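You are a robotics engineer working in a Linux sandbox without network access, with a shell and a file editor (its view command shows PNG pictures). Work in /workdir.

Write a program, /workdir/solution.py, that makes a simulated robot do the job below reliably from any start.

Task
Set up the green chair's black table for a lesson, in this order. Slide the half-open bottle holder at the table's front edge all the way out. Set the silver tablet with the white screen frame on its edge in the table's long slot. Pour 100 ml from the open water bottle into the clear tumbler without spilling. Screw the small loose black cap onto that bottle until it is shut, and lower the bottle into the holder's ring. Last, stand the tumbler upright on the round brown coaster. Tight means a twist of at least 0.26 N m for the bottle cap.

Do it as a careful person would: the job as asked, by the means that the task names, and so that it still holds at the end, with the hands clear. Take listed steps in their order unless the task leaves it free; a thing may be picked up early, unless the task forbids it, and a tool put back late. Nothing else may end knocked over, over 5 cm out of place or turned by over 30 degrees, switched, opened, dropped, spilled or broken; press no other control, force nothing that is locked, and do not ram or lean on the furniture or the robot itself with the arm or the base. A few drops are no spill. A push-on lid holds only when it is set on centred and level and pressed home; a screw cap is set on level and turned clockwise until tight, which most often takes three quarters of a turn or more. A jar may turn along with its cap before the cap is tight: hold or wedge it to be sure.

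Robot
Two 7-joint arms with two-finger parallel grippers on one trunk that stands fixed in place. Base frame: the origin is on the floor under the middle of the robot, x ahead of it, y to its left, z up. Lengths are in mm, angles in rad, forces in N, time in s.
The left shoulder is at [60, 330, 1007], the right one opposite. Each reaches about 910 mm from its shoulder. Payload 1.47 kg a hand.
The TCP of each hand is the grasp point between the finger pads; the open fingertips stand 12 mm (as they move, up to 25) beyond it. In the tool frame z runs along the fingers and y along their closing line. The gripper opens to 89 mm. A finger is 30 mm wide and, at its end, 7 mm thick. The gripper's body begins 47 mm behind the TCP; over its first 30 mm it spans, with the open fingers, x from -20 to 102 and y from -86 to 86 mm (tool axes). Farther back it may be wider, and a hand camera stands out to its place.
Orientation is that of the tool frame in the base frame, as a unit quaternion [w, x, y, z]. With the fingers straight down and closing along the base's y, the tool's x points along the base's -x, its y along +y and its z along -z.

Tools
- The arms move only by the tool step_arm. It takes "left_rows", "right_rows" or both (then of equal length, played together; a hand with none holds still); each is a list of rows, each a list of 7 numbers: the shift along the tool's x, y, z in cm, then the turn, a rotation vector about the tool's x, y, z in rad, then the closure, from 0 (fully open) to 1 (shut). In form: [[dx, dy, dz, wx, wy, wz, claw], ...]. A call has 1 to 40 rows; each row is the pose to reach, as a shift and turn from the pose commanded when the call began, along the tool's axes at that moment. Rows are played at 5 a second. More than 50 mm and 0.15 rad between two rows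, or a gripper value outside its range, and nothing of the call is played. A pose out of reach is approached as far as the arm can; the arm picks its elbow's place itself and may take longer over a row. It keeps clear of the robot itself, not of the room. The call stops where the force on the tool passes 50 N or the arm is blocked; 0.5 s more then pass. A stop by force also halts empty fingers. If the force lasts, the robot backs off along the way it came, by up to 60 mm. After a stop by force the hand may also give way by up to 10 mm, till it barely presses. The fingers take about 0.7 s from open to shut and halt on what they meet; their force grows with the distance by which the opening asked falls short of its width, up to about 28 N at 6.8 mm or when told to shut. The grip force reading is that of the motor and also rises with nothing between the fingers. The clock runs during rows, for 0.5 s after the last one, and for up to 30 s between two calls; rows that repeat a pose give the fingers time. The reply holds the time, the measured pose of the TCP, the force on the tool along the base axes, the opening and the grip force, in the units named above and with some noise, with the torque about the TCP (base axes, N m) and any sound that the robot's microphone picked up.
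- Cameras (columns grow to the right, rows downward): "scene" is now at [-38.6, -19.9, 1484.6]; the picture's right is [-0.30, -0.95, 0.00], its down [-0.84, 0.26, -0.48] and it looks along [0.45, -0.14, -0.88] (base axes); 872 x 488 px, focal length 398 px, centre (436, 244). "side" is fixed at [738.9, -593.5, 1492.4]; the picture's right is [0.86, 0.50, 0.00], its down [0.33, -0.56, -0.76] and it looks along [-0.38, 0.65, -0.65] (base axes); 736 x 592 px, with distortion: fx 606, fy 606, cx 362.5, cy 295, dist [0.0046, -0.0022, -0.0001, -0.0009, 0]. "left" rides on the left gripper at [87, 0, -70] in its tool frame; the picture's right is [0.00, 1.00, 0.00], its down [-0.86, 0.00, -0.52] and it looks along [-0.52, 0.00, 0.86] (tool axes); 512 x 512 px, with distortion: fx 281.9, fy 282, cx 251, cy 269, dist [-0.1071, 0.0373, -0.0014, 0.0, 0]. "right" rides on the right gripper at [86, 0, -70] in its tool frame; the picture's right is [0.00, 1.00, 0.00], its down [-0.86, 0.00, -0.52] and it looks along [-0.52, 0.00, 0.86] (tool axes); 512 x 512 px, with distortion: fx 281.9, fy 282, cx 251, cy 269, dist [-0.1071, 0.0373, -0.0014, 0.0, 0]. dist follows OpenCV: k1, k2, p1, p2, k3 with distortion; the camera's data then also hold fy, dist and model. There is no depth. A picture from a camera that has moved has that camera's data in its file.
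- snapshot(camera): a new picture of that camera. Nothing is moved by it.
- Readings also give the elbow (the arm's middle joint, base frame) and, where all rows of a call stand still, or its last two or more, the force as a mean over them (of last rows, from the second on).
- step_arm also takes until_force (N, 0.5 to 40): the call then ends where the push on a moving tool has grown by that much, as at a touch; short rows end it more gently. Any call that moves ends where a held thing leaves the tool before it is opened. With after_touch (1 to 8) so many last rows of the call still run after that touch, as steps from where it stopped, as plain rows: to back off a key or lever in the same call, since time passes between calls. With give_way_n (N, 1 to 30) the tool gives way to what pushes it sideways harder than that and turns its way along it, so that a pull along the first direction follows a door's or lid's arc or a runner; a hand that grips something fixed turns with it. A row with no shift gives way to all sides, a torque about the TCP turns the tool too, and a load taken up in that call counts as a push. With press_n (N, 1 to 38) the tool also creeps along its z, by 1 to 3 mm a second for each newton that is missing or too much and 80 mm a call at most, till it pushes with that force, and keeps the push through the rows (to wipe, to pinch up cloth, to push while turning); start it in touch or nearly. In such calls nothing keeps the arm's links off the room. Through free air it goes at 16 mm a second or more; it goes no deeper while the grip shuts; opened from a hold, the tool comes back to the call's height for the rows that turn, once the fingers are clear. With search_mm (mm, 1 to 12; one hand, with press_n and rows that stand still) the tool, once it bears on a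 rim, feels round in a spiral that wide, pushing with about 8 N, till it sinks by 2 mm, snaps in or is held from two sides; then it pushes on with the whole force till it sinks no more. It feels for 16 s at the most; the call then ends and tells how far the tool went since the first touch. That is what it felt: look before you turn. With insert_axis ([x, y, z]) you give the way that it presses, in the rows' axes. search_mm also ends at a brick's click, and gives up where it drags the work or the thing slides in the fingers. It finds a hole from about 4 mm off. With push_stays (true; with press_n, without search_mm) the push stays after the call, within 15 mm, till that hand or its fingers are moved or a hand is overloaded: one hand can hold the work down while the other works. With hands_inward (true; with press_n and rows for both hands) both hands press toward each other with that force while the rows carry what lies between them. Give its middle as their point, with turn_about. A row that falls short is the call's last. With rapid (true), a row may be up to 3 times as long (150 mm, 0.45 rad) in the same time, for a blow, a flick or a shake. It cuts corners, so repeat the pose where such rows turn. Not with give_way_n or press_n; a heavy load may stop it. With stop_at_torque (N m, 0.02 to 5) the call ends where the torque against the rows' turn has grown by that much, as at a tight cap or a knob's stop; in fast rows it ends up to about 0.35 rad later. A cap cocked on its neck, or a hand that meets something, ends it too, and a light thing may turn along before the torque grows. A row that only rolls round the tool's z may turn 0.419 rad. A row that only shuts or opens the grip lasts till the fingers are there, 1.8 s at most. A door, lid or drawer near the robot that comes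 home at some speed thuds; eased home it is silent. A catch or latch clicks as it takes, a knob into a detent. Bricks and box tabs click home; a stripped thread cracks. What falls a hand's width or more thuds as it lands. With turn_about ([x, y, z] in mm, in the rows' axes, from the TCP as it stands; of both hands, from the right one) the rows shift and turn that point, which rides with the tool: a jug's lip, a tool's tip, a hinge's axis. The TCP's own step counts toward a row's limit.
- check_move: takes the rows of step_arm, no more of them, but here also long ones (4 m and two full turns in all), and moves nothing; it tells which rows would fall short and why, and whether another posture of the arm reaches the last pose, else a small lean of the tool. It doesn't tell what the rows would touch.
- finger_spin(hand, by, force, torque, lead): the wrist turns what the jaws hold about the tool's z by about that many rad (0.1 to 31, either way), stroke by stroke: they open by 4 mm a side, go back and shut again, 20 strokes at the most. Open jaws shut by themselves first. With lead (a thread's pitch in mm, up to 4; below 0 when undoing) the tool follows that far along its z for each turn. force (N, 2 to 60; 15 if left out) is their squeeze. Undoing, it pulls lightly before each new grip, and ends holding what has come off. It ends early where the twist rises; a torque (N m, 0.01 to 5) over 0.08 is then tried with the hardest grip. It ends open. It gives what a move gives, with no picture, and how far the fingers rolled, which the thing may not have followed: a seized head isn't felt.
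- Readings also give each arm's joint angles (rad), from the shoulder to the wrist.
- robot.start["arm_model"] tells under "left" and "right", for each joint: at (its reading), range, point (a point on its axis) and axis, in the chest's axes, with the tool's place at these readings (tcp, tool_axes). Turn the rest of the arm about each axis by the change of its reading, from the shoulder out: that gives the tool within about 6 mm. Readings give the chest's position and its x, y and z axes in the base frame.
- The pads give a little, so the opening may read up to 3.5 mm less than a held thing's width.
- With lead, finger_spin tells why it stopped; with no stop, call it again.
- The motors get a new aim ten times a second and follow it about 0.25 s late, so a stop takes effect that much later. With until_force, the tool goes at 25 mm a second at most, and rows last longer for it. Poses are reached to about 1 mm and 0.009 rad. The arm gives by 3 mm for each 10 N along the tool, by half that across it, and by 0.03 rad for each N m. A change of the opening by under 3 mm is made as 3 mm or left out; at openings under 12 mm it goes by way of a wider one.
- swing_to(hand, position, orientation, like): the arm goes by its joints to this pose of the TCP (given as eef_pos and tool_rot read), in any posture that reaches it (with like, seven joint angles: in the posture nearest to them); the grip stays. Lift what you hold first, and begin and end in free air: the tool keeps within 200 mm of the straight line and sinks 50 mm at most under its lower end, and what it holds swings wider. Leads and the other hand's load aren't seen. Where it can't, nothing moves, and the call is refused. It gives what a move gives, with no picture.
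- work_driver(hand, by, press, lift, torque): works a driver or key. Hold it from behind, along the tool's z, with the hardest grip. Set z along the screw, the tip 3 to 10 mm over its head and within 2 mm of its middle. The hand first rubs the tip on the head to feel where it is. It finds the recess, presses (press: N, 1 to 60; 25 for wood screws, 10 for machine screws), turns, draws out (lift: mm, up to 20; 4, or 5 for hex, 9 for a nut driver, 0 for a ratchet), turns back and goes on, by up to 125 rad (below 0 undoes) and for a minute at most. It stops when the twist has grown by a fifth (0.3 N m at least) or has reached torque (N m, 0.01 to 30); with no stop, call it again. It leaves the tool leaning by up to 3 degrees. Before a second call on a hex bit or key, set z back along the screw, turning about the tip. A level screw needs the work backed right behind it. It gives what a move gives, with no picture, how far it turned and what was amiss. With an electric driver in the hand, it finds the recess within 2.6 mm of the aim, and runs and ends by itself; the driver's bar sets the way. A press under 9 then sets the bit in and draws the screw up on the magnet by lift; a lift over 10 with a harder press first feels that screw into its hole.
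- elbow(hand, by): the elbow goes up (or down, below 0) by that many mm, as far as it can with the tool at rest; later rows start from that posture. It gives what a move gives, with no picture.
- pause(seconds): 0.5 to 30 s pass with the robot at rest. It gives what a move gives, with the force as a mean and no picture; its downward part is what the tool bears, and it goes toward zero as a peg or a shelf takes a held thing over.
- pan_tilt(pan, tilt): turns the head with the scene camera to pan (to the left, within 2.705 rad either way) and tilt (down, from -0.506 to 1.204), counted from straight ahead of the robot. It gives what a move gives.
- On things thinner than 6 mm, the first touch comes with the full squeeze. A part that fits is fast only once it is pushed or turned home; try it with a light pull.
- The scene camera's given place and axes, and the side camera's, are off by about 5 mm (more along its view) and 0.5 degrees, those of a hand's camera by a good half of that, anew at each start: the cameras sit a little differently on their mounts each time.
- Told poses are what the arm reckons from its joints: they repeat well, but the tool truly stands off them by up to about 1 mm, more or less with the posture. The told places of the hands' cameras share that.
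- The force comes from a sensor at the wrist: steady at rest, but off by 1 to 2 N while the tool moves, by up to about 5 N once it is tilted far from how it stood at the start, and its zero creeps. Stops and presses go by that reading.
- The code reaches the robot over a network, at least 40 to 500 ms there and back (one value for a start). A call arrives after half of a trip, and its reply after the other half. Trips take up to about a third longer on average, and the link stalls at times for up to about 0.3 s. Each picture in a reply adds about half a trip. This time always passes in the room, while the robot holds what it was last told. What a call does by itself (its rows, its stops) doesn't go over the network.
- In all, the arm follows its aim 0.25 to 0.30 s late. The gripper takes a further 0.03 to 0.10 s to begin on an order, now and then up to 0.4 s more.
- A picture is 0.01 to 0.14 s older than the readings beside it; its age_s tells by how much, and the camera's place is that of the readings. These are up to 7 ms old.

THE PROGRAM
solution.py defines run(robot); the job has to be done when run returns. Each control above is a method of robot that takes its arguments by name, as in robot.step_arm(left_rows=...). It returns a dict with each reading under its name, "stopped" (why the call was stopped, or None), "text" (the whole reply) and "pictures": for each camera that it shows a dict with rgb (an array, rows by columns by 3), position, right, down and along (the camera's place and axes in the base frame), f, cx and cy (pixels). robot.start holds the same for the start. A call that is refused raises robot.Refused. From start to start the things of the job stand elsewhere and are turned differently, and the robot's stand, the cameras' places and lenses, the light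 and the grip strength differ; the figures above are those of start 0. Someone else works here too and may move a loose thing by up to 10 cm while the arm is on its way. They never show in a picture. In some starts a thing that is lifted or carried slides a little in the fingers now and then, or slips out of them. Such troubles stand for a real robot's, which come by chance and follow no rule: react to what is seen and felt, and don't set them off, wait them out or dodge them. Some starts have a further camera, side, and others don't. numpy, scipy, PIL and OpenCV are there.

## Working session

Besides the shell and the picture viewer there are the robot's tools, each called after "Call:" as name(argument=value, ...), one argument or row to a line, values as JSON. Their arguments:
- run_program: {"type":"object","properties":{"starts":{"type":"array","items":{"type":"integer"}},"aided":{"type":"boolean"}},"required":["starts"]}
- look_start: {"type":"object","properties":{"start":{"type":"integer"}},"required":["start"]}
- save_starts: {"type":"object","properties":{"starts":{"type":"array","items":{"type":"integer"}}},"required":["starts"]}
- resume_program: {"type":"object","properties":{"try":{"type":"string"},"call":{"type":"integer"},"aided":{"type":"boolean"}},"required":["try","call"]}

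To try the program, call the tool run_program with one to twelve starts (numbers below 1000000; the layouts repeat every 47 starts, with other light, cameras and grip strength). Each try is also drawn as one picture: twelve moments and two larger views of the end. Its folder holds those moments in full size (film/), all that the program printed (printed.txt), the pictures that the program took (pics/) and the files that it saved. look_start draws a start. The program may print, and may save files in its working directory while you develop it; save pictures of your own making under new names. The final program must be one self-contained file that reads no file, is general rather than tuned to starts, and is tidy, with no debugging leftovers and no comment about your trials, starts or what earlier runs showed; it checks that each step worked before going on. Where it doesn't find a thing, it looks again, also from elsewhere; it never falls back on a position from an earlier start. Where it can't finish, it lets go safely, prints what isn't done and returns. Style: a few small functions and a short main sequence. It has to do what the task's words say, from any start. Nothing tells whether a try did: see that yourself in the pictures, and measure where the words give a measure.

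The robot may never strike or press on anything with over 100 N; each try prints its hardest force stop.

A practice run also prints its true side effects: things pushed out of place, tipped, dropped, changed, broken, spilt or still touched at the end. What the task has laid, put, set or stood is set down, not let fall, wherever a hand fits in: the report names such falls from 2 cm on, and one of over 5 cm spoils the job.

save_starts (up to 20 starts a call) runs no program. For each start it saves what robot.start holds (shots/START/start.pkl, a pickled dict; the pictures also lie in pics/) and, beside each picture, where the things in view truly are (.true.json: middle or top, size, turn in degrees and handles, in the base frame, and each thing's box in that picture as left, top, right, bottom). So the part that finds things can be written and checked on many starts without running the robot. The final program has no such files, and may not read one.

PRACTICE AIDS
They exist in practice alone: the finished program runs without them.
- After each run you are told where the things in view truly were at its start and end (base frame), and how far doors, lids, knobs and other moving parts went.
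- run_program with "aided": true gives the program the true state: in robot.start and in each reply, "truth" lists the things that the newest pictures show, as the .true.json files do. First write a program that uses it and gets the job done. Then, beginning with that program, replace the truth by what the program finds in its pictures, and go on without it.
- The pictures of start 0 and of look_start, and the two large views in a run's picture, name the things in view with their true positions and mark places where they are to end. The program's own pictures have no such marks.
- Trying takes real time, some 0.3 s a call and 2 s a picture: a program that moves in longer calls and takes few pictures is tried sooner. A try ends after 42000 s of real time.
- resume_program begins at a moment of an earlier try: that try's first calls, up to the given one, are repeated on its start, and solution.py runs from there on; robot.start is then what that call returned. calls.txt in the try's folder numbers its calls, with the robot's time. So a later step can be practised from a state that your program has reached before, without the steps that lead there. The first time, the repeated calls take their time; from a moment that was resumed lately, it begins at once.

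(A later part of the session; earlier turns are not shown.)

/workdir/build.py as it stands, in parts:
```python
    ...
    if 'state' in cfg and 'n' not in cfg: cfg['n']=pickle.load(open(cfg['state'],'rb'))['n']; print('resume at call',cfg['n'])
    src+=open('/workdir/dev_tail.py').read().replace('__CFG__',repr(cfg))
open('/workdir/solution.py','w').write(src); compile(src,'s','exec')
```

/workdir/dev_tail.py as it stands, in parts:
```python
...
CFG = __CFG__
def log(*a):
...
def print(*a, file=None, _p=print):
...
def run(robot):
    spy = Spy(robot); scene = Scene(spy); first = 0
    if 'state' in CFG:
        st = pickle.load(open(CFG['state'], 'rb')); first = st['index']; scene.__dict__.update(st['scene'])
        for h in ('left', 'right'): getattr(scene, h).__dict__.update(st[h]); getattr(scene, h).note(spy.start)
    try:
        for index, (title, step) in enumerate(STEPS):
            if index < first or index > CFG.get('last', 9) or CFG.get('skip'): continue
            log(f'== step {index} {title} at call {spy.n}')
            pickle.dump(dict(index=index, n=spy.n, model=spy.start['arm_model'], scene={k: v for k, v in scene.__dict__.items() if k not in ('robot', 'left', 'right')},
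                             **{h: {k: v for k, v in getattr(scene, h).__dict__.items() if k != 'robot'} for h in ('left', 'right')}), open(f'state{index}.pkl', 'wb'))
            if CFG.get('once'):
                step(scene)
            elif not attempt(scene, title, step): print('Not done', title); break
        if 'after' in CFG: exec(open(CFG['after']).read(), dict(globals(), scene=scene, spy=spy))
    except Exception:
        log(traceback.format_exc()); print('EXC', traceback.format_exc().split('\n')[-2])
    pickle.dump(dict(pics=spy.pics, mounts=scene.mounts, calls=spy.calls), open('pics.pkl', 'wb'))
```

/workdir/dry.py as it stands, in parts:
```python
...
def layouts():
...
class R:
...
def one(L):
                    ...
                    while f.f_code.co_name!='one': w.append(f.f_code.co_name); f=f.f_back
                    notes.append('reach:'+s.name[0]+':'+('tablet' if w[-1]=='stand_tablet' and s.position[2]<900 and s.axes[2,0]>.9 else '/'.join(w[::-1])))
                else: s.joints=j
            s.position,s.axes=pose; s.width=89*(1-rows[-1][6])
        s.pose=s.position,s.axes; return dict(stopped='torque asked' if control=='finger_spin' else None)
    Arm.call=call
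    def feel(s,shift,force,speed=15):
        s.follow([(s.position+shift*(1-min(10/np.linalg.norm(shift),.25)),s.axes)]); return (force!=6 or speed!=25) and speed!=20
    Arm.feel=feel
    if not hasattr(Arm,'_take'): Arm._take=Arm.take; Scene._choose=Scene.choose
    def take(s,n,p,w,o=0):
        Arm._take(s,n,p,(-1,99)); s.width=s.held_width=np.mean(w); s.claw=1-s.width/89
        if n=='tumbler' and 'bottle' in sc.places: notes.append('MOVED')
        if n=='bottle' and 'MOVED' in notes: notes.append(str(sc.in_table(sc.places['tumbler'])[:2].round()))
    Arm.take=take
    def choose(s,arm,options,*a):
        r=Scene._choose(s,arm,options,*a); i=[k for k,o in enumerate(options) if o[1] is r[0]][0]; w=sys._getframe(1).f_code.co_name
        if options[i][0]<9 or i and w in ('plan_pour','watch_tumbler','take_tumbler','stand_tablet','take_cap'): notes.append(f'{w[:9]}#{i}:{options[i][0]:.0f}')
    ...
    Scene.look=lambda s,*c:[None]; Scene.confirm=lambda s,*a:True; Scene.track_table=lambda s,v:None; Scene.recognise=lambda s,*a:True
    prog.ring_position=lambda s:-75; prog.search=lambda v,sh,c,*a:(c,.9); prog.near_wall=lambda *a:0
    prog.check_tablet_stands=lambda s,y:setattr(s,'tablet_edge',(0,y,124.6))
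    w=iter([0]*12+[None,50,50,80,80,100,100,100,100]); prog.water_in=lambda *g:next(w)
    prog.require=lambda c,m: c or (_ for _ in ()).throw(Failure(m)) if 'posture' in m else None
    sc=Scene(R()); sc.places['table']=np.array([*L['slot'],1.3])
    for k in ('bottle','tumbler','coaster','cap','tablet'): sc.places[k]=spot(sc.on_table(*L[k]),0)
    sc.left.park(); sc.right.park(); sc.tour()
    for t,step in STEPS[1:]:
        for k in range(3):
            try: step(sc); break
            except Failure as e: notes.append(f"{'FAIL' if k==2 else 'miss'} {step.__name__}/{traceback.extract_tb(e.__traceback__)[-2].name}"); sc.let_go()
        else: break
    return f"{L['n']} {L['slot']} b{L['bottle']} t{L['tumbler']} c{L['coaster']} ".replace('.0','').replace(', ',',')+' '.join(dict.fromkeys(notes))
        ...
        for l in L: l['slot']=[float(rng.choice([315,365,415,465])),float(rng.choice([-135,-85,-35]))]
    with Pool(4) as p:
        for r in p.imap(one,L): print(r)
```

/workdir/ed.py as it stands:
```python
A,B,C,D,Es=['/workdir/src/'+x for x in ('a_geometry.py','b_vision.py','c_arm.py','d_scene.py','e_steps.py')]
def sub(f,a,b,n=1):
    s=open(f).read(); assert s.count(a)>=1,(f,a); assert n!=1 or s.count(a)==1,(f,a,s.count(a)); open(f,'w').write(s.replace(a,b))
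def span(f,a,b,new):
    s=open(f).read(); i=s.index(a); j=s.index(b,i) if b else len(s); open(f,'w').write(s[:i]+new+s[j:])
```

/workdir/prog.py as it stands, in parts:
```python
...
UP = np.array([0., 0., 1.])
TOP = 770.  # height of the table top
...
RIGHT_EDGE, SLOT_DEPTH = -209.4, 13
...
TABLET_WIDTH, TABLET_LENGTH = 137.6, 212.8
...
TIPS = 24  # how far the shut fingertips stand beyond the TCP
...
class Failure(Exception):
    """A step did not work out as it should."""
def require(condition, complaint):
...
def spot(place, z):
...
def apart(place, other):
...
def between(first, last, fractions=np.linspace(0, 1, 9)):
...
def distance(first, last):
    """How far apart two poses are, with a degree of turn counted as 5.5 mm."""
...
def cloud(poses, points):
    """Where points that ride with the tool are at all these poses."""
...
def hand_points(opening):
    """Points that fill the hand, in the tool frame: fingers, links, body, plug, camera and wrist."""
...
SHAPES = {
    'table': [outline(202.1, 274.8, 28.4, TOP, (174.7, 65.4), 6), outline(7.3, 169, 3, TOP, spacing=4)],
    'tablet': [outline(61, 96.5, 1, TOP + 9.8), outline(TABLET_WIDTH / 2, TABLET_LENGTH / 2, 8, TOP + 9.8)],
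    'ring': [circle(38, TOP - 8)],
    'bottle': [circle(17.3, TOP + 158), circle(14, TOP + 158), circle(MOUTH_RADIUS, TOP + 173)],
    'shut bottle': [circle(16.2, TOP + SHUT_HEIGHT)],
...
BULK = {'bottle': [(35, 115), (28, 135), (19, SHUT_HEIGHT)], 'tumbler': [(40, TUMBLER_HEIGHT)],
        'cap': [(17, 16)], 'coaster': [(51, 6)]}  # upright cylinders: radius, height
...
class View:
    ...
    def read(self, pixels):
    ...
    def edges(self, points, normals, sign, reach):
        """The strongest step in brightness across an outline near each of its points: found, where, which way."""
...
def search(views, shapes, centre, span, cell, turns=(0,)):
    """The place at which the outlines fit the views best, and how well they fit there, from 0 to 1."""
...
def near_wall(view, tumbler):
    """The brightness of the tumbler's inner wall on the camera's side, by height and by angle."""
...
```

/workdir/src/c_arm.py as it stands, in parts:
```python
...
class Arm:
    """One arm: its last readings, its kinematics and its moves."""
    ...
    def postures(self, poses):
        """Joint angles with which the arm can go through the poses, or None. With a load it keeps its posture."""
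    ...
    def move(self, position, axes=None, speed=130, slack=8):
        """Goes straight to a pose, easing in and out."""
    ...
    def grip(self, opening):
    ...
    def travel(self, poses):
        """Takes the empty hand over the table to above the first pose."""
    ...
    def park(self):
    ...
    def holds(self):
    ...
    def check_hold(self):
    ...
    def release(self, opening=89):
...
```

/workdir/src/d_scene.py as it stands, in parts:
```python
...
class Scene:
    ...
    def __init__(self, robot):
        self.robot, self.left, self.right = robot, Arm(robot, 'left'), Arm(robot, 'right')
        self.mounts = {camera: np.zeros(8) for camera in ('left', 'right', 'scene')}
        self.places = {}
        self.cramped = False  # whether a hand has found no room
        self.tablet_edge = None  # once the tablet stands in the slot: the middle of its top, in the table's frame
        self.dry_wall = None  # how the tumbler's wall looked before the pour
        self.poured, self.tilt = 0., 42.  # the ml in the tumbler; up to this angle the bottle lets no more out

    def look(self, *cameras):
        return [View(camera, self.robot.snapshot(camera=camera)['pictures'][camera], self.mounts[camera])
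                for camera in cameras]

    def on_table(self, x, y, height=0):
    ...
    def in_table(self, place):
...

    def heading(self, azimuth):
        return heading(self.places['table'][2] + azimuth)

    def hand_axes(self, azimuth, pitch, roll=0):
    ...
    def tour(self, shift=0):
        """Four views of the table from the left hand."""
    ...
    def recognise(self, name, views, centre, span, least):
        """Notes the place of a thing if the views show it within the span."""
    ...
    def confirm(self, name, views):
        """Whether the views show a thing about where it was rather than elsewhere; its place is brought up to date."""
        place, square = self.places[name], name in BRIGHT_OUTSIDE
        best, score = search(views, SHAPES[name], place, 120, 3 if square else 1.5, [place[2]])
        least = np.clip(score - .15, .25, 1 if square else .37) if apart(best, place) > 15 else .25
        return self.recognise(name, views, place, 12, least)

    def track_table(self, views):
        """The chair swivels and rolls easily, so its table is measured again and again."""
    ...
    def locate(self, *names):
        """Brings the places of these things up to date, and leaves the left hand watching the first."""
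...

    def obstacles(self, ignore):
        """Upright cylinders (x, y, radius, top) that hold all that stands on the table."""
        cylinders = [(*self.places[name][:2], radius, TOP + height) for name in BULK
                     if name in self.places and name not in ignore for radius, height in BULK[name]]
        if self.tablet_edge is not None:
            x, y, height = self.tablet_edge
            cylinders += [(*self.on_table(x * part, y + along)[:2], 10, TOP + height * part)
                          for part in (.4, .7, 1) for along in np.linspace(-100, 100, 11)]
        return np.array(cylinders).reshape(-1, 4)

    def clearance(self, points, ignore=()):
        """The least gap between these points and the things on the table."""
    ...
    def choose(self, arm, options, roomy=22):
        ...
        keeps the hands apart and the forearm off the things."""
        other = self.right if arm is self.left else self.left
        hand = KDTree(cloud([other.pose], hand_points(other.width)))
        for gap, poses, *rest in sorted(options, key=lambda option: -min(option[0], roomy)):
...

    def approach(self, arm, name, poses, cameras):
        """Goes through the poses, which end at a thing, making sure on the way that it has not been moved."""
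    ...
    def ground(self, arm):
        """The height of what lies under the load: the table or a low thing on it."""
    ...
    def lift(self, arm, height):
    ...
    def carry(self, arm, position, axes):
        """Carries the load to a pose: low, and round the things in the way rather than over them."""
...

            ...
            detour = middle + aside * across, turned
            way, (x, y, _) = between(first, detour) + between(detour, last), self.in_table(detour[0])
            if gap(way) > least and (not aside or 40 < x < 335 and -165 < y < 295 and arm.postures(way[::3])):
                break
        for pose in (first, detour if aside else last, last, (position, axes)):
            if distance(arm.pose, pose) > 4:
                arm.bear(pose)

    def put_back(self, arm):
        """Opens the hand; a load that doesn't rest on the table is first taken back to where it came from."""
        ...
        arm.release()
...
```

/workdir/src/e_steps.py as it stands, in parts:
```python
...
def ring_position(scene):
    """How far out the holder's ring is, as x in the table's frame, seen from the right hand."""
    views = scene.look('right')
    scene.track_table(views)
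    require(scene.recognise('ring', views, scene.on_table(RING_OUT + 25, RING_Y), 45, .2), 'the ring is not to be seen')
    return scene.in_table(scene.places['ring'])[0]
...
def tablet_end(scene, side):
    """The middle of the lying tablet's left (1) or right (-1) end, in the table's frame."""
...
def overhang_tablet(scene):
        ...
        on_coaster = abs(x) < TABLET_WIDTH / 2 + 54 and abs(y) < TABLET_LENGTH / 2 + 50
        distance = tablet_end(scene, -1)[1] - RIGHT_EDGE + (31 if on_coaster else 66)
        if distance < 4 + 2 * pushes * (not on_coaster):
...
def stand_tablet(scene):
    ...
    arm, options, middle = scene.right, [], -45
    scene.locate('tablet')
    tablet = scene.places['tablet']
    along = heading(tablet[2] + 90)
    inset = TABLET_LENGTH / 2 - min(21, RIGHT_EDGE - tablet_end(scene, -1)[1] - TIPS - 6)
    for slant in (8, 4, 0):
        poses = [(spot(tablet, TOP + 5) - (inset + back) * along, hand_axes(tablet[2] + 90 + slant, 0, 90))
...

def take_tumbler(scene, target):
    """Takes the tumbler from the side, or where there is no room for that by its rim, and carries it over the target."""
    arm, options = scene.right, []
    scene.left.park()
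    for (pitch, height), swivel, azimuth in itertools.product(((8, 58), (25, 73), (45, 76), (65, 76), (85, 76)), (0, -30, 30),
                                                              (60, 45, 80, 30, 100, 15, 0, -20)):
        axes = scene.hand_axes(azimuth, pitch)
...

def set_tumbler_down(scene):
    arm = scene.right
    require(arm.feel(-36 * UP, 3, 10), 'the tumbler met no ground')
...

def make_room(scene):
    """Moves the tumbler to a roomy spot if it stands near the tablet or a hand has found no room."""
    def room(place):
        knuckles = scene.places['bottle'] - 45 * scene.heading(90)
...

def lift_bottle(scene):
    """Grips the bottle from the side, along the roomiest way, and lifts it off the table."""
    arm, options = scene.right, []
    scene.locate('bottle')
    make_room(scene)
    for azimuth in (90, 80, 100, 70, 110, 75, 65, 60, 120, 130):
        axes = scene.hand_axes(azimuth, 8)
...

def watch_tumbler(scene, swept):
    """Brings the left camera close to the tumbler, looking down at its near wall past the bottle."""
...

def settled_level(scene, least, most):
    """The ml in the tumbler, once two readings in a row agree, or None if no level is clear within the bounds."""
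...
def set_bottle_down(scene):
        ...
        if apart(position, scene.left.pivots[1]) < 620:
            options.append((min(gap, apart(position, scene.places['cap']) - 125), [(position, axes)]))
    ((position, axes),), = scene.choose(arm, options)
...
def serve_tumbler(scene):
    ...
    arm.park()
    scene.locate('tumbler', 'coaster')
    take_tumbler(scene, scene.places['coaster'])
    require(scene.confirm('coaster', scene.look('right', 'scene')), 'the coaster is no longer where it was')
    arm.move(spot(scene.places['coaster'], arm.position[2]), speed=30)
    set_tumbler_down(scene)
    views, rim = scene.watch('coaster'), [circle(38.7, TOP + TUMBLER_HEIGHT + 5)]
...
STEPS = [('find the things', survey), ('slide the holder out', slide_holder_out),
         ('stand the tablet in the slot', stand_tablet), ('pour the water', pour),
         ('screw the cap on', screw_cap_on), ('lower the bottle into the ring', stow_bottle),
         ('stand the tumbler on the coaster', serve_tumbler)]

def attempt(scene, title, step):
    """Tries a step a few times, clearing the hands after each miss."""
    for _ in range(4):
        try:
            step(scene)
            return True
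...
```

```bash
cd /workdir; cp -r src src_bak_ctx5; python - <<'E'
from ed import *
# table from two cameras
sub(Es,"""    views = scene.look('right')
    scene.track_table(views)
    require(scene.recognise('ring', views, scene.on_table""","""    views = scene.look('right')
    scene.track_table(views + scene.look('scene'))
    require(scene.recognise('ring', views, scene.on_table""")
sub(D,"least = np.clip(score - .15, .25, 1 if square else .37) if apart(best, place) > 15 else .25",
      "least = max(.25, score - (.15 if square else .3)) if apart(best, place) > 15 else .25")
# tablet
sub(Es,"(31 if on_coaster else 66)","(32 + 4 * scene.misses if on_coaster else 66)")
sub(Es,"""    scene.locate('tablet')
    tablet = scene.places['tablet']
    along = heading(tablet[2] + 90)
    inset = TABLET_LENGTH / 2 - min(21, RIGHT_EDGE - tablet_end(scene, -1)[1] - TIPS - 6)
""","""    inset = TABLET_LENGTH / 2 - min(21, RIGHT_EDGE - tablet_end(scene, -1)[1] - TIPS - 8 - 2 * scene.misses)
    scene.locate('tablet')
    tablet = scene.places['tablet']
    along = heading(tablet[2] + 90)
""")
sub(D,"        self.cramped = False  # whether a hand has found no room\n","        self.misses, self.cramped = 0, False  # how often the step in hand has failed; whether a hand has found no room\n")
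sub(Es,"    for _ in range(4):\n        try:\n            step(scene)","    for scene.misses in range(5):\n        try:\n            step(scene)")
# tumbler check on the way down
span(Es,"def watch_tumbler(scene, swept):","def settled_level(",'''def check_tumbler(scene, views):
    seen, score = search(views, SHAPES['tumbler'], scene.places['tumbler'], 24, 1)
    require(score > .25 and apart(seen, scene.places['tumbler']) < 16, 'the tumbler is no longer where it was')


def watch_tumbler(scene, swept):
    """Brings the left camera close to the tumbler, looking down at its near wall past the bottle."""
    arm, tumbler, options = scene.left, scene.places['tumbler'], []
    hand, swept = hand_points(89), KDTree(swept)
    for azimuth in (-80, -65, -95, -50, -110, -35, -125, -20, -140, 0):
        poses = [(spot(tumbler, TOP + 78) - 120 * scene.heading(azimuth), scene.hand_axes(azimuth, 8))]
        options.append((min(swept.query(cloud(poses, hand))[0].min() - 20, scene.clearance(cloud(poses, hand), ['bottle'])), poses))
    poses, = scene.choose(arm, options)
    arm.travel(poses)
    for height, speed in ((42, 130), (0, 50)):
        arm.move(poses[0][0] + height * UP, speed=speed)
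        check_tumbler(scene, scene.look('left'))


def tumbler_wall(scene):
    """How the tumbler's wall looks now. Until water runs, this also makes sure that the tumbler is in its place."""
    views = scene.look('left')
    if not scene.poured:
        check_tumbler(scene, views)
    return near_wall(views[0], scene.places['tumbler'])


''')
sub(Es,"arm.move(poses[0][0] + height * UP, speed=speed)","arm.move(poses[0][0] + height * UP, poses[0][1], speed)")
sub(Es,"""    arm, options = scene.right, []
    points = np.vstack([hand_points(89), arm.bulk])
""","""    arm, options = scene.right, []
    scene.glance()
    points = np.vstack([hand_points(89), arm.bulk])
""")
# coaster from above
sub(Es,"""    require(scene.confirm('coaster', scene.look('right', 'scene')), 'the coaster is no longer where it was')
    arm.move(spot(scene.places['coaster'], arm.position[2]), speed=30)
""","""    scene.locate('coaster')
    scene.left.park()
    scene.carry(arm, spot(scene.places['coaster'], arm.position[2]), arm.axes)
""")
sub(D,"            if distance(arm.pose, pose) > 4:","            if distance(arm.pose, pose) > 2:")
# recovery
sub(D,"    def obstacles(self, ignore):",'''    def glance(self):
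        """Brings the places of the round things up to date, as far as a tour shows them."""
        views = self.tour()
        self.left.park()
        for name in BULK.keys() & self.places.keys() - {self.right.load}:
            self.recognise(name, views, self.places[name], 130, .4)

    def obstacles(self, ignore):''')
sub(D,"    def heading(self, azimuth):",'''    def on_top(self, place):
        """Whether a place lies well within the table's edges."""
        x, y, _ = self.in_table(place)
        return 40 < x < 335 and -165 < y < 295

    def heading(self, azimuth):''')
sub(D,"""            way, (x, y, _) = between(first, detour) + between(detour, last), self.in_table(detour[0])
            if gap(way) > least and (not aside or 40 < x < 335 and -165 < y < 295 and arm.postures(way[::3])):""",
"""            way = between(first, detour) + between(detour, last)
            if gap(way) > least and (not aside or self.on_top(detour[0]) and arm.postures(way[::3])):""")
span(D,"    def put_back(self, arm):",None,'''    def take_back(self, arm):
        """Carries a load that doesn't rest on the table to where it came from, or to the nearest spot with room."""
        if not arm.holds() or self.ground(arm) < TOP + 8 and arm.feel(-6 * UP, 2.5, 8):
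            return
        (position, axes), options = arm.origin, []
        arm.move(arm.position + 6 * UP, axes, speed=70)
        if arm.load in BULK:
            for shift in sorted(itertools.product(range(-150, 151, 30), repeat=2), key=np.linalg.norm):
                poses = [(position + spot(shift, 0) - back * axes[:, 2], axes) for back in (0, 50, 100)]
                gap = self.clearance(cloud(poses, np.vstack([hand_points(89), arm.bulk])), [arm.load])
                options.append((gap * self.on_top(poses[0][0]), poses[:2]))
            position = self.choose(arm, options)[0][0][0]
        self.carry(arm, position + 24 * UP, axes)

    def put_down(self, arm):
        """Lowers the load until it rests, opens the hand and takes it clear."""
        if arm.load is not None:
            drop = max(arm.position[2] - arm.origin[0][2], 0) + 12
            require(not arm.holds() or arm.feel(-drop * UP, 2.5, 10), f'the {arm.load} finds nothing to rest on')
            self.places[arm.load] = self.places[arm.load] + spot(arm.position - arm.origin[0], 0)
            arm.release()
            arm.way_out = -60 * arm.axes[:, 2]
        arm.park()

    def let_go(self):
        """Empties both hands and takes them clear, with a look at where the things are now."""
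        for action, *arm in ((self.take_back, self.left), (self.put_down, self.left), (self.glance,),
                             (self.take_back, self.right), (self.put_down, self.right)):
            try:
                action(*arm)
            except (Failure, self.robot.Refused) as trouble:
                print(f'While clearing the hands: {trouble}.')
''')
sub(D,"""        views = self.tour()
        self.left.park()
""","""        require('table' in self.places and self.left.load is None, 'there is no way to look around')
        views = self.tour()
        self.left.park()
""")
# dry run with displaced things
f='dry.py'
sub(f,"    for t,step in STEPS[1:]:\n        for k in range(3):\n","""    rng=np.random.default_rng(L.get('seed',0)); RAD=dict(bottle=35,tumbler=40,cap=17,coaster=51)
    def shove(k):
        for _ in range(300):
            p=sc.places[k]+rng.uniform(60,100)*heading(rng.uniform(0,360)); x,y,_=sc.in_table(p); r=RAD[k]
            others=[(o,sc.places[o] if o!=sc.right.load else sc.right.position) for o in RAD if o!=k and o in sc.places]
            if 30+r<x<377-r and -209+r<y<340-r and all(apart(p,q)>r+RAD[o]+10 for o,q in others): sc.places[k]=p; notes.append(f'[{k}>{x:.0f},{y:.0f}]'); return
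    if not hasattr(prog,'_watch'): prog._watch=prog.watch_tumbler
    def watch(s,w):
        prog._watch(s,w)
        if L.get('mode')=='late': L['mode']=0; shove('tumbler'); raise Failure('moved')
    prog.watch_tumbler=watch
    for t,step in STEPS[1:]:
        if step is pour and L.get('mode') in RAD: shove(L['mode'])
        for k in range(5):
            sc.misses=k
""")
sub(f,"if k==2 else","if k==4 else")
sub(f,"    with Pool(4) as p:\n        for r in p.imap(one,L): print(r)","""    if len(sys.argv)>2:
        L=layouts()
        for i,l in enumerate(L): l['mode']=sys.argv[2]; l['seed']=100*int(sys.argv[1])+i
    prog.print=lambda *a: None
    with Pool(2) as p:
        for r in p.imap(one,L):
            if len(sys.argv)<3 or 'FAIL' in r: print(r)""")
sub(f,"return (force!=6 or speed!=25) and speed!=20","return (force!=6 or speed!=25) and speed!=20 and not (speed==8 and force==2.5 and s.position[2]>s.origin[0][2]+8)")
E
python build.py dev; time OMP_NUM_THREADS=1 timeout 570 python dry.py 1 late 2>&1 | cut -c1-260 | tail -30
```

```text
7 [365,-85] b[180,127] t[267,251] c[276,-117] plan_pour#8:13 [tumbler>258,171] miss pour/pour miss pour/choose FAIL pour/choose
11 [315,-135] b[172,128] t[324,287] c[282,-73] reach:r:tablet plan_pour#4:18 [tumbler>307,216] miss pour/pour miss pour/choose FAIL pour/choose
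12 [365,-135] b[221,136] t[327,293] c[325,-24] plan_pour#4:18 [tumbler>313,222] miss pour/pour miss pour/choose FAIL pour/choose
21 [415,-135] b[190,127] t[305,299] c[276,2] plan_pour#2:13 [tumbler>326,218] miss pour/pour miss pour/choose MOVED FAIL pour/choose
30 [365,-85] b[206,150] t[276,281] c[326,-42] plan_pour#8:13 [tumbler>279,204] miss pour/pour miss pour/choose take_tumb#2:5 MOVED FAIL pour/choose
real	2m29.659s
user	4m12.890s
sys	0m4.772s
```

```bash
cd /workdir; python - <<'E'
from ed import *
f='dry.py'
sub(f,"{step.__name__}/{traceback.extract_tb(e.__traceback__)[-2].name}\")","{traceback.extract_tb(e.__traceback__)[-2 if 'moved' in str(e) else -3 if traceback.extract_tb(e.__traceback__)[-2].name=='choose' else -2].name}\"+str([tuple(sc.in_table(sc.places[n])[:2].round().astype(int).tolist()) for n in ('bottle','tumbler') if n in sc.places]).replace(' ',''))")
sub(f,"    prog.print=lambda","    if len(sys.argv)>3: L=[l for l in L if l['n'] in sys.argv[3].split(',')]\n    prog.print=lambda")
E
OMP_NUM_THREADS=1 timeout 570 python dry.py 1 late 7,11,12,21,30 2>&1 | cut -c1-460 | tail -30
```

```text
7 [365,-85] b[180,127] t[267,251] c[276,-117] plan_pour#8:13 [tumbler>258,171] miss pour[(180,127),(258,171)] miss lift_bottle[(177,199),(258,171)] miss take_tumbler[(177,199),(258,171)] FAIL take_tumbler[(177,199),(258,171)]
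11 [315,-135] b[172,128] t[324,287] c[282,-73] reach:r:tablet plan_pour#4:18 [tumbler>307,216] miss pour[(172,128),(307,216)] miss lift_bottle[(226,251),(307,216)] miss take_tumbler[(226,251),(307,216)] FAIL take_tumbler[(226,251),(307,216)]
12 [365,-135] b[221,136] t[327,293] c[325,-24] plan_pour#4:18 [tumbler>313,222] miss pour[(221,136),(313,222)] miss lift_bottle[(229,257),(313,222)] miss take_tumbler[(229,257),(313,222)] FAIL take_tumbler[(229,257),(313,222)]
21 [415,-135] b[190,127] t[305,299] c[276,2] plan_pour#2:13 [tumbler>326,218] miss pour[(190,127),(326,218)] miss lift_bottle[(205,272),(326,218)] MOVED miss lift_bottle[(205,272),(320,119)] miss lift_bottle[(205,272),(319,118)] FAIL lift_bottle[(205,272),(319,117)]
30 [365,-85] b[206,150] t[276,281] c[326,-42] plan_pour#8:13 [tumbler>279,204] miss pour[(206,150),(279,204)] miss lift_bottle[(186,229),(279,204)] take_tumb#2:5 MOVED miss lift_bottle[(186,229),(320,89)] miss lift_bottle[(186,229),(319,88)] FAIL lift_bottle[(186,229),(319,87)]
```

```bash
cd /workdir; python - <<'E'
from ed import *
sub('dry.py',"    Arm.feel=feel\n","    Arm.feel=feel; Arm.holds=lambda s:s.load is not None\n")
E
(OMP_NUM_THREADS=1 timeout 570 python dry.py 1 late; OMP_NUM_THREADS=1 timeout 570 python dry.py 2 tumbler) 2>&1 | cut -c1-330 | sed 's/reach:r:tablet//' | tail -30
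```

```text
24 [465,-85] b[173,154] t[306,166] c[272,-14] [tumbler>306,248] miss plan_pour[(173,154),(306,248)] miss take_tumbler[(141,65),(306,248)] FAIL take_tumbler[(141,65),(306,248)]
```

```bash
cd /workdir; python - <<'E'
from ed import *
span(Es,"def take_tumbler(scene, target):","def lift_bottle(scene):",'''def take_tumbler(scene, arm, target):
    """Takes the tumbler from the side, or where there is no room for that by its rim, and carries it over the target."""
    options = []
    scene.other(arm).park()
    for (pitch, height), swivel, azimuth in itertools.product(((8, 58), (25, 73), (45, 76), (65, 76), (85, 76)), (0, -30, 30),
                                                              arm.sense * np.array([60, 45, 80, 30, 100, 15, 0, -20])):
        axes = scene.hand_axes(azimuth, pitch)
        poses = [(spot(scene.places['tumbler'], TOP + height) - back * axes[:, 2], axes) for back in (120, 60, 1)]
        end = poses[-1][0] + spot(target - scene.places['tumbler'], 24), scene.hand_axes(azimuth + swivel, pitch)
        ending = [(end[0] - back * end[1][:, 2] - 24 * UP, end[1]) for back in (0, 70)]
        gap = scene.clearance(cloud(poses + ending, hand_points(89)), ['tumbler', 'coaster'])
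        options.append((gap, poses + between(poses[-1], end, (.3, .6)) + ending, end))
    poses, end = scene.choose(arm, options, 15)
    arm.travel(poses)
    arm.grip(89)
    scene.approach(arm, 'tumbler', poses[:3], [arm.name])
    arm.take('tumbler', scene.places['tumbler'], (70, 83))
    scene.lift(arm, 24)
    scene.carry(arm, *end)


def set_tumbler_down(scene, arm):
    require(arm.feel(-36 * UP, 3, 10), 'the tumbler met no ground')
    arm.check_hold()
    arm.release()
    scene.places['tumbler'], arm.way_out = spot(arm.position, 0), -70 * arm.axes[:, 2]
    arm.park()


def make_room(scene):
    """Moves the tumbler to a roomy spot if it stands near the tablet or too far away, or if a hand has found no room."""
    def reach(place):
        return apart(place, scene.right.pivots[1])

    def room(place):
        keep_off = [('bottle', 45, 128), ('cap', 0, 85), ('coaster', 0, 95)]  # the hand needs room on the bottle's right
        gaps = [apart(place, scene.places[name] - aside * scene.heading(90)) - least
                for name, aside, least in keep_off if name in scene.places]
        return min(scene.in_table(place)[0] - 225, 815 - reach(place), *gaps)

    tumbler = scene.places['tumbler']
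    if scene.cramped or reach(tumbler) > 855 or 'bottle' in scene.places and scene.in_table(tumbler)[0] < 225:
        arm, scene.cramped = scene.left if reach(tumbler) > 855 or scene.misses == 3 else scene.right, False
        scene.locate('tumbler')
        take_tumbler(scene, arm, max((scene.on_table(x, y) for x in range(260, 321, 15) for y in range(30, 281, 10)), key=room))
        set_tumbler_down(scene, arm)
        scene.locate('tumbler')


''')
sub(Es,"    scene.locate('bottle')\n    make_room(scene)\n","    make_room(scene)\n    scene.locate('bottle')\n")
sub(Es,"""    scene.locate('tumbler', 'coaster')
    take_tumbler(scene, scene.places['coaster'])""","""    scene.locate('tumbler', 'coaster')
    make_room(scene)
    take_tumbler(scene, arm, scene.places['coaster'])""")
sub(Es,"    set_tumbler_down(scene)\n    views, rim","    set_tumbler_down(scene, arm)\n    views, rim")
sub(D,"        other = self.right if arm is self.left else self.left\n        hand = KDTree(cloud([other.pose], hand_points(other.width)))","        hand = KDTree(cloud([self.other(arm).pose], hand_points(self.other(arm).width)))")
sub(D,"    def look(self, *cameras):","    def other(self, arm):\n        return self.right if arm is self.left else self.left\n\n    def look(self, *cameras):")
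sub(Es,"def attempt(scene, title, step):\n    \"\"\"Tries a step a few times, clearing the hands after each miss.\"\"\"\n","def attempt(scene, title, step):\n    \"\"\"Tries a step a few times, clearing the hands after each miss.\"\"\"\n    scene.cramped = False\n")
sub('dry.py',"        for k in range(5):\n","        sc.cramped=False\n        if step is serve_tumbler and L.get('mode')=='serve': shove('tumbler')\n        for k in range(5):\n")
E
python build.py dev
(OMP_NUM_THREADS=1 timeout 570 python dry.py 2 tumbler 24; for m in bottle cap; do echo $m; OMP_NUM_THREADS=1 timeout 570 python dry.py 3 $m; done) 2>&1 | cut -c1-330 | sed 's/reach:r:tablet//' | tail -30
```

```text
bottle
cap
5 [365,-135] b[169,113] t[280,107] c[248,-102] [cap>121,153] lift_bott#0:7 miss set_bottle_down[(169,113),(280,107)] take_tumb#4:30 MOVED [320. 139.] miss set_bottle_down[(138,54),(320,139)] take_tumb#2:43 [320. 138.] miss set_bottle_down[(138,54),(320,138)] [319. 138.] FAIL set_bottle_down[(138,54),(319,138)]
24 [465,-85] b[173,154] t[306,166] c[272,-14] [cap>98,194] plan_pour#13:10 miss set_bottle_down[(173,154),(306,166)] take_tumb#83:17 MOVED reach:r:screw_cap_on/lift_bottle/make_room/take_tumbler/lift/move reach:r:screw_cap_on/lift_bottle/make_room/take_tumbler/lift/check_aloft/feel reach:r:screw_cap_on/lift_bottle/make_room/take
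```

```bash
cd /workdir; (for m in coaster serve; do echo $m; OMP_NUM_THREADS=1 timeout 570 python dry.py 3 $m; done; echo tables; OMP_NUM_THREADS=1 python dry.py 5 | grep FAIL) 2>&1 | cut -c1-330 | sed 's/reach:r:tablet//' | tail -30
```

```text
coaster
serve
tables
30 [465,-35] b[206,150] t[276,281] c[326,-42] take_tumb#72:22 MOVED reach:l:pour/lift_bottle/make_room/set_tumbler_down/park/travel/withdraw/move miss lift_bottle[(206,150),(320,50)] take_tumb#2:58 miss lift_bottle[(206,150),(320,49)] miss lift_bottle[(206,150),(319,48)] take_tumb#72:21 miss lift_bottle[(206,150),(319,49)] FAIL 
```

```bash
cd /workdir; python - <<'E'
from ed import *
sub(Es,"min(gap, apart(position, scene.places['cap']) - 125)","min(gap, (apart(position, scene.places['cap']) - 85) / 2.8)")
sub(Es,"815 - reach(place)","830 - reach(place)")
E
python build.py dev
(OMP_NUM_THREADS=1 python dry.py 3 cap 5,24;  OMP_NUM_THREADS=1 python dry.py | grep -E 'FAIL|miss|MOVED|reach:l'; echo tables; OMP_NUM_THREADS=1 python dry.py 5 | grep FAIL) 2>&1 | cut -c1-230 | sed 's/reach:r:tablet//' | tail -30
```

```text
8 [364,-135] b[195,125] t[71,210] c[275,-100] take_tumb#7:21 MOVED [319. 240.] plan_pour#4:18
13 [314,-85] b[166,134] t[274,80] c[317,-134]  miss lift_bottle[(166,134),(274,80)] take_tumb#4:30 MOVED [320. 229.] plan_pour#3:46
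15 [364,-85] b[200,99] t[75,148] c[273,-157] take_tumb#31:17 MOVED [304. 220.] plan_pour#4:18 take_cap#9:16
25 [364,-85] b[160,124] t[279,78] c[284,-136] miss lift_bottle[(160,124),(279,78)] take_tumb#4:34 MOVED [305. 209.] plan_pour#4:18 take_cap#9:16
tables
30 [465,-35] b[206,150] t[276,281] c[326,-42] take_tumb#72:22 MOVED reach:l:pour/lift_bottle/make_room/set_tumbler_down/park/travel/withdraw/move miss lift_bottle[(206,150),(320,50)] take_tumb#2:58 miss lift_bottle[(206,150),(320,
```

```bash
cd /workdir; cat > exp/fault.py <<'E'
# injected faults, each once
done=set()
def once(k):
    if k in done: return False
    done.add(k); log('FAULT',k); return True
_li=Arm.lower_into
def lower_into(s,*a):
    if once('lower '+s.load): raise Failure('injected')
    return _li(s,*a)
Arm.lower_into=lower_into
_ct=check_tumbler
def check_tumbler(scene,views):
    _ct(scene,views)
    if scene.left.position[2]<860 and once('aloft'): scene.cramped=True; raise Failure('injected')
_mr=make_room
def make_room(scene):
    m=scene.misses
    if scene.cramped and once('left'): scene.misses=3
    try: _mr(scene)
    finally: scene.misses=m
_sl=settled_level
def settled_level(scene,*a):
    if scene.poured>30 and once('midpour'): raise Failure('injected')
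    return _sl(scene,*a)
_tc=tighten_cap
def tighten_cap(scene): return _tc(scene) and not once('cap')
_sd=set_tumbler_down
def set_tumbler_down(scene,arm):
    if 'shut bottle' in scene.places and once('serve'): raise Failure('injected')
    _sd(scene,arm)
E
python - <<'E'
from ed import *
sub('dev_tail.py',"    if 'state' in CFG:\n        st =","    if 'before' in CFG: exec(open(CFG['before']).read(), globals())\n    if 'state' in CFG:\n        st =")
E
python build.py dev before=exp/fault.py
```

```text
(no output)
```

Call:
run_program(
  starts=[237,241,244,245],
  aided=true,
)

```text
start 237: the program ran to its end; ended at 1362 s after 721 calls; force stops 0; side effects: none; picture: runs/039_start237/film.png
truly, at the start (base frame, mm): green chair bottle holder middle [401.0, 114.0, 759.0], slid to 60.0 (shut 0.0, open 102.0); tablet middle [552.0, -220.0, 775.0], turned -180.0 degrees; green chair tablet slot top [415.0, -135.0, 757.0], turned -89.0 degrees; water bottle middle [595.0, 2.0, 857.0], turned -113.0 degrees; tumbler middle [705.0, 45.0, 816.0], turned -12.0 degrees; green chair bottle holder ring top [376.0, 113.0, 710.0], turned -89.0 degrees; coaster middle [704.0, -219.0, 773.0], turned 13.0 degrees; green chair holder stirrup middle [394.0, 114.0, 724.0], turned to -37.1 degrees (shut -90.0, open 0.0); bottle cap middle [570.0, 100.0, 777.0], turned -90.0 degrees
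truly, at the end (base frame, mm): green chair bottle holder middle [359.0, 112.0, 759.0], slid to 102.0 (shut 0.0, open 102.0); tablet middle [418.0, -181.0, 826.0], turned -9.0 degrees; green chair tablet slot top [415.0, -136.0, 757.0], turned -88.0 degrees; water bottle middle [333.0, 111.0, 797.0], turned -104.0 degrees; tumbler middle [702.0, -214.0, 822.0], turned -13.0 degrees; coaster middle [705.0, -220.0, 773.0], turned 13.0 degrees; bottle cap middle [333.0, 111.0, 880.0], turned 4.0 degrees
truly, parts that move: green chair bottle holder slides from 0 (shut) to 102 (open) mm: 60 at the start, 60 to 102 on the way, 102 at the end; green chair holder stirrup turns from -90 (shut) to 0 (open) degrees: -37.1 at the start, -37.1 to 0 on the way, -0 at the end; green chair table turns from 0 (shut) to 268 (open) degrees: -0 at the start, -0 to -0 on the way, -0 at the end; green chair table bracket turns from 0 (shut) to -100 (open) degrees: 0 at the start, 0 to 0.1 on the way, 0.1 at the end; silver tablet power button slides from 0 (shut) to 0 (open) mm: -0 at the start, -0 to -0 on the way, -0 at the end; silver tablet volume up button slides from 0 (shut) to 0 (open) mm: -0 at the start, -0 to -0 on the way, -0 at the end
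Could not stand the tablet in the slot: injected.
Could not pour the water: injected.
Could not pour the water: injected.
The tumbler holds about 99 ml.
Could not screw the cap on: the cap did not shut the bottle.
Could not lower the bottle into the ring: injected.
Could not stand the tumbler on the coaster: injected.

start 241: the program ran to its end; ended at 1539 s after 786 calls; force stops 0; side effects: none; picture: runs/039_start241/film.png
truly, at the start (base frame, mm): green chair bottle holder middle [401.0, 164.0, 759.0], slid to 60.0 (shut 0.0, open 102.0); tablet middle [550.0, -170.0, 775.0], turned -179.0 degrees; green chair tablet slot top [414.0, -85.0, 757.0], turned -89.0 degrees; water bottle middle [607.0, 37.0, 857.0], turned 177.0 degrees; tumbler middle [743.0, 47.0, 816.0], turned -153.0 degrees; green chair bottle holder ring top [376.0, 164.0, 710.0], turned -89.0 degrees; coaster middle [670.0, -183.0, 773.0], turned -77.0 degrees; bottle cap middle [570.0, 150.0, 777.0], turned -90.0 degrees; green chair holder stirrup middle [394.0, 164.0, 724.0], turned to -37.1 degrees (shut -90.0, open 0.0)
truly, at the end (base frame, mm): green chair bottle holder middle [360.0, 162.0, 759.0], slid to 102.0 (shut 0.0, open 102.0); tablet middle [421.0, -130.0, 826.0], turned -8.0 degrees; green chair tablet slot top [416.0, -86.0, 757.0], turned -88.0 degrees; water bottle middle [334.0, 164.0, 797.0], turned 179.0 degrees; tumbler middle [671.0, -187.0, 822.0], turned -150.0 degrees; green chair bottle holder ring top [335.0, 162.0, 710.0], turned -88.0 degrees; coaster middle [672.0, -184.0, 773.0], turned -77.0 degrees; bottle cap middle [334.0, 164.0, 880.0], turned 73.0 degrees
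truly, parts that move: green chair bottle holder slides from 0 (shut) to 102 (open) mm: 60 at the start, 60 to 102 on the way, 102 at the end; green chair holder stirrup turns from -90 (shut) to 0 (open) degrees: -37.1 at the start, -37.1 to 0 on the way, -0 at the end; green chair table turns from 0 (shut) to 268 (open) degrees: -0 at the start, -0 to -0 on the way, -0 at the end; green chair table bracket turns from 0 (shut) to -100 (open) degrees: 0 at the start, 0 to 0.1 on the way, 0.1 at the end; silver tablet power button slides from 0 (shut) to 0 (open) mm: -0 at the start, -0 to -0 on the way, -0 at the end; silver tablet volume down button slides from 0 (shut) to 0 (open) mm: -0 at the start, -0 to -0 on the way, -0 at the end
Could not stand the tablet in the slot: injected.
Could not pour the water: injected.
Could not pour the water: injected.
The tumbler holds about 99 ml.
Could not screw the cap on: the cap did not shut the bottle.
Could not lower the bottle into the ring: injected.
Could not stand the tumbler on the coaster: the tumbler drags.
Could not stand the tumbler on the coaster: injected.

start 244: the program ran to its end; ended at 1451 s after 738 calls; force stops 0; side effects: none; picture: runs/039_start244/film.png
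truly, at the start (base frame, mm): green chair bottle holder middle [401.0, 164.0, 759.0], slid to 60.0 (shut 0.0, open 102.0); tablet middle [552.0, -170.0, 775.0], turned -180.0 degrees; green chair tablet slot top [415.0, -85.0, 757.0], turned -89.0 degrees; water bottle middle [608.0, 66.0, 857.0], turned -78.0 degrees; tumbler middle [736.0, 51.0, 816.0], turned -131.0 degrees; green chair bottle holder ring top [376.0, 163.0, 710.0], turned -89.0 degrees; coaster middle [735.0, -242.0, 773.0], turned 0.0 degrees; green chair holder stirrup middle [394.0, 164.0, 724.0], turned to -37.1 degrees (shut -90.0, open 0.0); bottle cap middle [570.0, 150.0, 777.0], turned -90.0 degrees; green chair table middle [598.0, -21.0, 761.0], turned to -0.0 degrees (shut 0.0, open 268.0)
truly, at the end (base frame, mm): green chair bottle holder middle [359.0, 162.0, 759.0], slid to 102.0 (shut 0.0, open 102.0); tablet middle [418.0, -131.0, 826.0], turned -8.0 degrees; green chair tablet slot top [415.0, -86.0, 757.0], turned -88.0 degrees; water bottle middle [335.0, 162.0, 797.0], turned -77.0 degrees; tumbler middle [735.0, -240.0, 822.0], turned -130.0 degrees; green chair bottle holder ring top [335.0, 161.0, 710.0], turned -88.0 degrees; coaster middle [736.0, -242.0, 773.0], turned 1.0 degrees; bottle cap middle [335.0, 162.0, 880.0], turned -6.0 degrees
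truly, parts that move: green chair bottle holder slides from 0 (shut) to 102 (open) mm: 60 at the start, 60 to 102 on the way, 102 at the end; green chair holder stirrup turns from -90 (shut) to 0 (open) degrees: -37.1 at the start, -37.1 to 0 on the way, -0 at the end; green chair table turns from 0 (shut) to 268 (open) degrees: -0 at the start, -0 to -0 on the way, -0 at the end; green chair table bracket turns from 0 (shut) to -100 (open) degrees: 0 at the start, 0 to 0.1 on the way, 0.1 at the end; silver tablet power button slides from 0 (shut) to 0 (open) mm: -0 at the start, -0 to -0 on the way, -0 at the end; silver tablet volume up button slides from 0 (shut) to 0 (open) mm: -0 at the start, -0 to -0 on the way, -0 at the end
Could not stand the tablet in the slot: injected.
Could not pour the water: injected.
Could not pour the water: injected.
The tumbler holds about 99 ml.
Could not screw the cap on: the cap did not shut the bottle.
Could not lower the bottle into the ring: injected.
Could not stand the tumbler on the coaster: the tumbler is no longer where it was.
Could not stand the tumbler on the coaster: injected.

start 245: the program ran to its end; ended at 1615 s after 770 calls; force stops 0; side effects: none; picture: runs/039_start245/film.png
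truly, at the start (base frame, mm): green chair bottle holder middle [301.0, 164.0, 759.0], slid to 60.0 (shut 0.0, open 102.0); tablet middle [450.0, -170.0, 775.0], turned -179.0 degrees; green chair tablet slot top [314.0, -85.0, 757.0], turned -89.0 degrees; water bottle middle [480.0, 44.0, 857.0], turned 168.0 degrees; tumbler middle [640.0, 3.0, 816.0], turned 93.0 degrees; green chair bottle holder ring top [276.0, 164.0, 710.0], turned -89.0 degrees; coaster middle [574.0, -151.0, 773.0], turned 73.0 degrees; bottle cap middle [470.0, 150.0, 777.0], turned -90.0 degrees; green chair holder stirrup middle [294.0, 164.0, 724.0], turned to -37.1 degrees (shut -90.0, open 0.0); green chair table middle [498.0, -21.0, 761.0], turned to -0.0 degrees (shut 0.0, open 268.0)
truly, at the end (base frame, mm): green chair bottle holder middle [259.0, 164.0, 759.0], slid to 102.0 (shut 0.0, open 102.0); tablet middle [319.0, -128.0, 826.0], turned -9.0 degrees; green chair tablet slot top [315.0, -84.0, 757.0], turned -89.0 degrees; water bottle middle [235.0, 165.0, 797.0], turned 154.0 degrees; tumbler middle [574.0, -147.0, 822.0], turned 93.0 degrees; green chair bottle holder ring top [235.0, 163.0, 710.0], turned -89.0 degrees; coaster middle [574.0, -151.0, 773.0], turned 73.0 degrees; bottle cap middle [235.0, 165.0, 880.0], turned -2.0 degrees
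truly, parts that move: green chair bottle holder slides from 0 (shut) to 102 (open) mm: 60 at the start, 60 to 102 on the way, 102 at the end; green chair holder stirrup turns from -90 (shut) to 0 (open) degrees: -37.1 at the start, -37.1 to 0 on the way, -0 at the end; green chair table turns from 0 (shut) to 268 (open) degrees: -0 at the start, -0 to -0 on the way, -0 at the end; green chair table bracket turns from 0 (shut) to -100 (open) degrees: 0 at the start, 0 to 0.1 on the way, 0.1 at the end; silver tablet power button slides from 0 (shut) to 0 (open) mm: -0 at the start, -0 to -0 on the way, -0 at the end; green chair swing arm turns from 0 (shut) to -75 (open) degrees: -0 at the start, -0.1 to -0 on the way, -0.1 at the end; silver tablet volume down button slides from 0 (shut) to 0 (open) mm: -0 at the start, -0 to -0 on the way, -0 at the end; silver tablet volume up button slides from 0 (shut) to 0 (open) mm: -0 at the start, -0 to -0 on the way, -0 at the end
Could not stand the tablet in the slot: injected.
Could not pour the water: injected.
Could not pour the water: the bottle has slid down.
Could not pour the water: injected.
The tumbler holds about 98 ml.
Could not screw the cap on: the cap did not shut the bottle.
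Could not lower the bottle into the ring: injected.
Could not stand the tumbler on the coaster: injected.
```

```bash
cd /workdir; python anom.py 039 1300
```

```text
start237 None 62.5 60.9 85.5 88.0 87.2 85.5 87.1 87.1 87.1 86.3 87.1 86.2 87.1 84.5 83.7 84.5 84.6 87.1 86.2 92.3 92.3 95.8 95.0 99.3 99.3 roll9.05 roll-10.! roll9.05 | err table [-3.2, 5.3]; Could not stand the tablet in the slot: injected.; #107 tablet [ 0. 0. -23.] put_down/feel; Could not pour the water: injected.; see coaster llll span 130 score 0.40/0.40 NO; see coaster llll span 130 score 0.17/0.40 NO; see coaster llll span 130 score 0.15/0.40 NO; #446 bottle cap [-1. -2. -8.] screw_cap_on/seat_cap; #454 bottle cap [ 1. 0. 10.] screw_cap_on/spin; #456 bottle cap [ 1. 0. 30.] screw_cap_on/move; Could not screw the cap on: the cap did not shut the bottle.; #466 bottle cap [ 0. 0. -21.] put_down/feel; Could not lower the bottle into the ring: injected.; #584 water bottle [ 0. 0. -23.] put_down/feel; #584 bottle cap [ 0. 0. -23.] put_down/feel; err coaster [-2.5, 4.7]; Could not stand the tumbler on the coaster: injected.; see shut bottle llll span 130 score 0.27/0.40; #679 tumbler [ 1. 0. -24.] put_down/feel; err coaster [-3.4, 5.8]; err coaster [-2.9, 5.3]
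start241 None 65.4 61.5 64.7 65.4 80.9 75.8 76.6 80.9 77.4 80.1 77.5 80.1 80.9 76.7 77.4 76.7 80.1 80.9 82.6 79.2 83.5 86.9 83.5 82.6 91.3 92.9 94.6 93.0 None roll8.90 roll-10.! roll8.91 | err table [0.5, 6.5]; Could not stand the tablet in the slot: injected.; #107 tablet [ 1. 0. -22.] put_down/feel; Could not pour the water: injected.; see coaster llll span 130 score 0.13/0.40 NO; err tumbler [1.6, -5.6]; err bottle [1.4, -5.0]; #495 bottle cap [ 1. 0. 10.] screw_cap_on/spin; #497 bottle cap [-1. 0. 29.] screw_cap_on/move; Could not screw the cap on: the cap did not shut the bottle.; #508 bottle cap [ -1. -1. -23.] put_down/feel; err bottle [2.0, -4.9]; err bottle [0.2, -5.8]; Could not lower the bottle into the ring: injected.; #624 water bottle [ 2. 0. -24.] put_down/feel; #624 bottle cap [ 0. 0. -23.] put_down/feel; err tumbler [1.2, 5.3]; Could not stand the tumbler on the coaster: the tumbler drags.; see shut bottle llll span 130 score 0.22/0.40; see coaster llll span 130 score 0.20/0.40 NO; err tumbler [1.9, 5.2]; Could not stand the tumbler on the coaster: injected.; see shut bottle llll span 130 score 0.23/0.40; #746 tumbler [ 1. 0. -24.] put_down/feel
start244 None 61.2 62.0 78.8 80.5 79.6 78.9 78.8 78.8 80.5 81.3 75.4 82.2 78.0 80.6 78.9 90.7 87.3 90.8 91.6 93.4 92.5 97.7 98.5 roll8.90 roll-10.! roll8.90 | Could not stand the tablet in the slot: injected.; #107 tablet [ 0. -1. -24.] put_down/feel; Could not pour the water: injected.; see coaster llll span 130 score 0.16/0.40 NO; #454 bottle cap [0. 0. 9.] screw_cap_on/spin; #456 bottle cap [ 0. 0. 31.] screw_cap_on/move; Could not screw the cap on: the cap did not shut the bottle.; #467 bottle cap [ 0. 0. -21.] put_down/feel; #550 bottle cap [-1. -4. -7.] screw_cap_on/seat_cap; Could not lower the bottle into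 the ring: injected.; #585 water bottle [ 0. 0. -25.] put_down/feel; #585 bottle cap [ 1. 0. -25.] put_down/feel; see tumbler r span 12 score 0.27/0.28 NO; Could not stand the tumbler on the coaster: the tumbler is no longer where it was.; see shut bottle llll span 130 score 0.23/0.40; err tumbler [0.7, -4.9]; err coaster [-2.6, 5.3]; Could not stand the tumbler on the coaster: injected.; see shut bottle llll span 130 score 0.21/0.40; #697 tumbler [ 0. 1. -24.] put_down/feel
start245 None 28.4 30.0 61.9 61.1 88.9 88.9 89.6 89.7 89.7 89.6 89.6 88.9 88.9 88.9 89.6 90.5 90.5 90.5 88.9 88.9 89.6 89.6 90.5 90.5 93.1 93.1 93.9 93.1 97.4 98.2 roll8.69 roll-10.! roll8.86 | Could not stand the tablet in the slot: injected.; #109 tablet [ 0. -1. -23.] put_down/feel; Could not pour the water: injected.; Could not pour the water: the bottle has slid down.; see coaster llll span 130 score 0.39/0.40 NO; see coaster llll span 130 score 0.14/0.40 NO; see coaster llll span 130 score 0.16/0.40 NO; #508 bottle cap [ 0. -1. 11.] screw_cap_on/spin; #510 bottle cap [ 0. 0. 30.] screw_cap_on/move; Could not screw the cap on: the cap did not shut the bottle.; #521 bottle cap [ 1. 0. -22.] put_down/feel; #602 bottle cap [-1. -1. -8.] screw_cap_on/seat_cap; Could not lower the bottle into the ring: injected.; #637 water bottle [ 1. 1. -24.] put_down/feel; #637 bottle cap [ 1. 0. -24.] put_down/feel; Could not stand the tumbler on the coaster: injected.; see shut bottle llll span 130 score 0.21/0.40; #724 tumbler [ 1. -1. -24.] put_down/feel
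```

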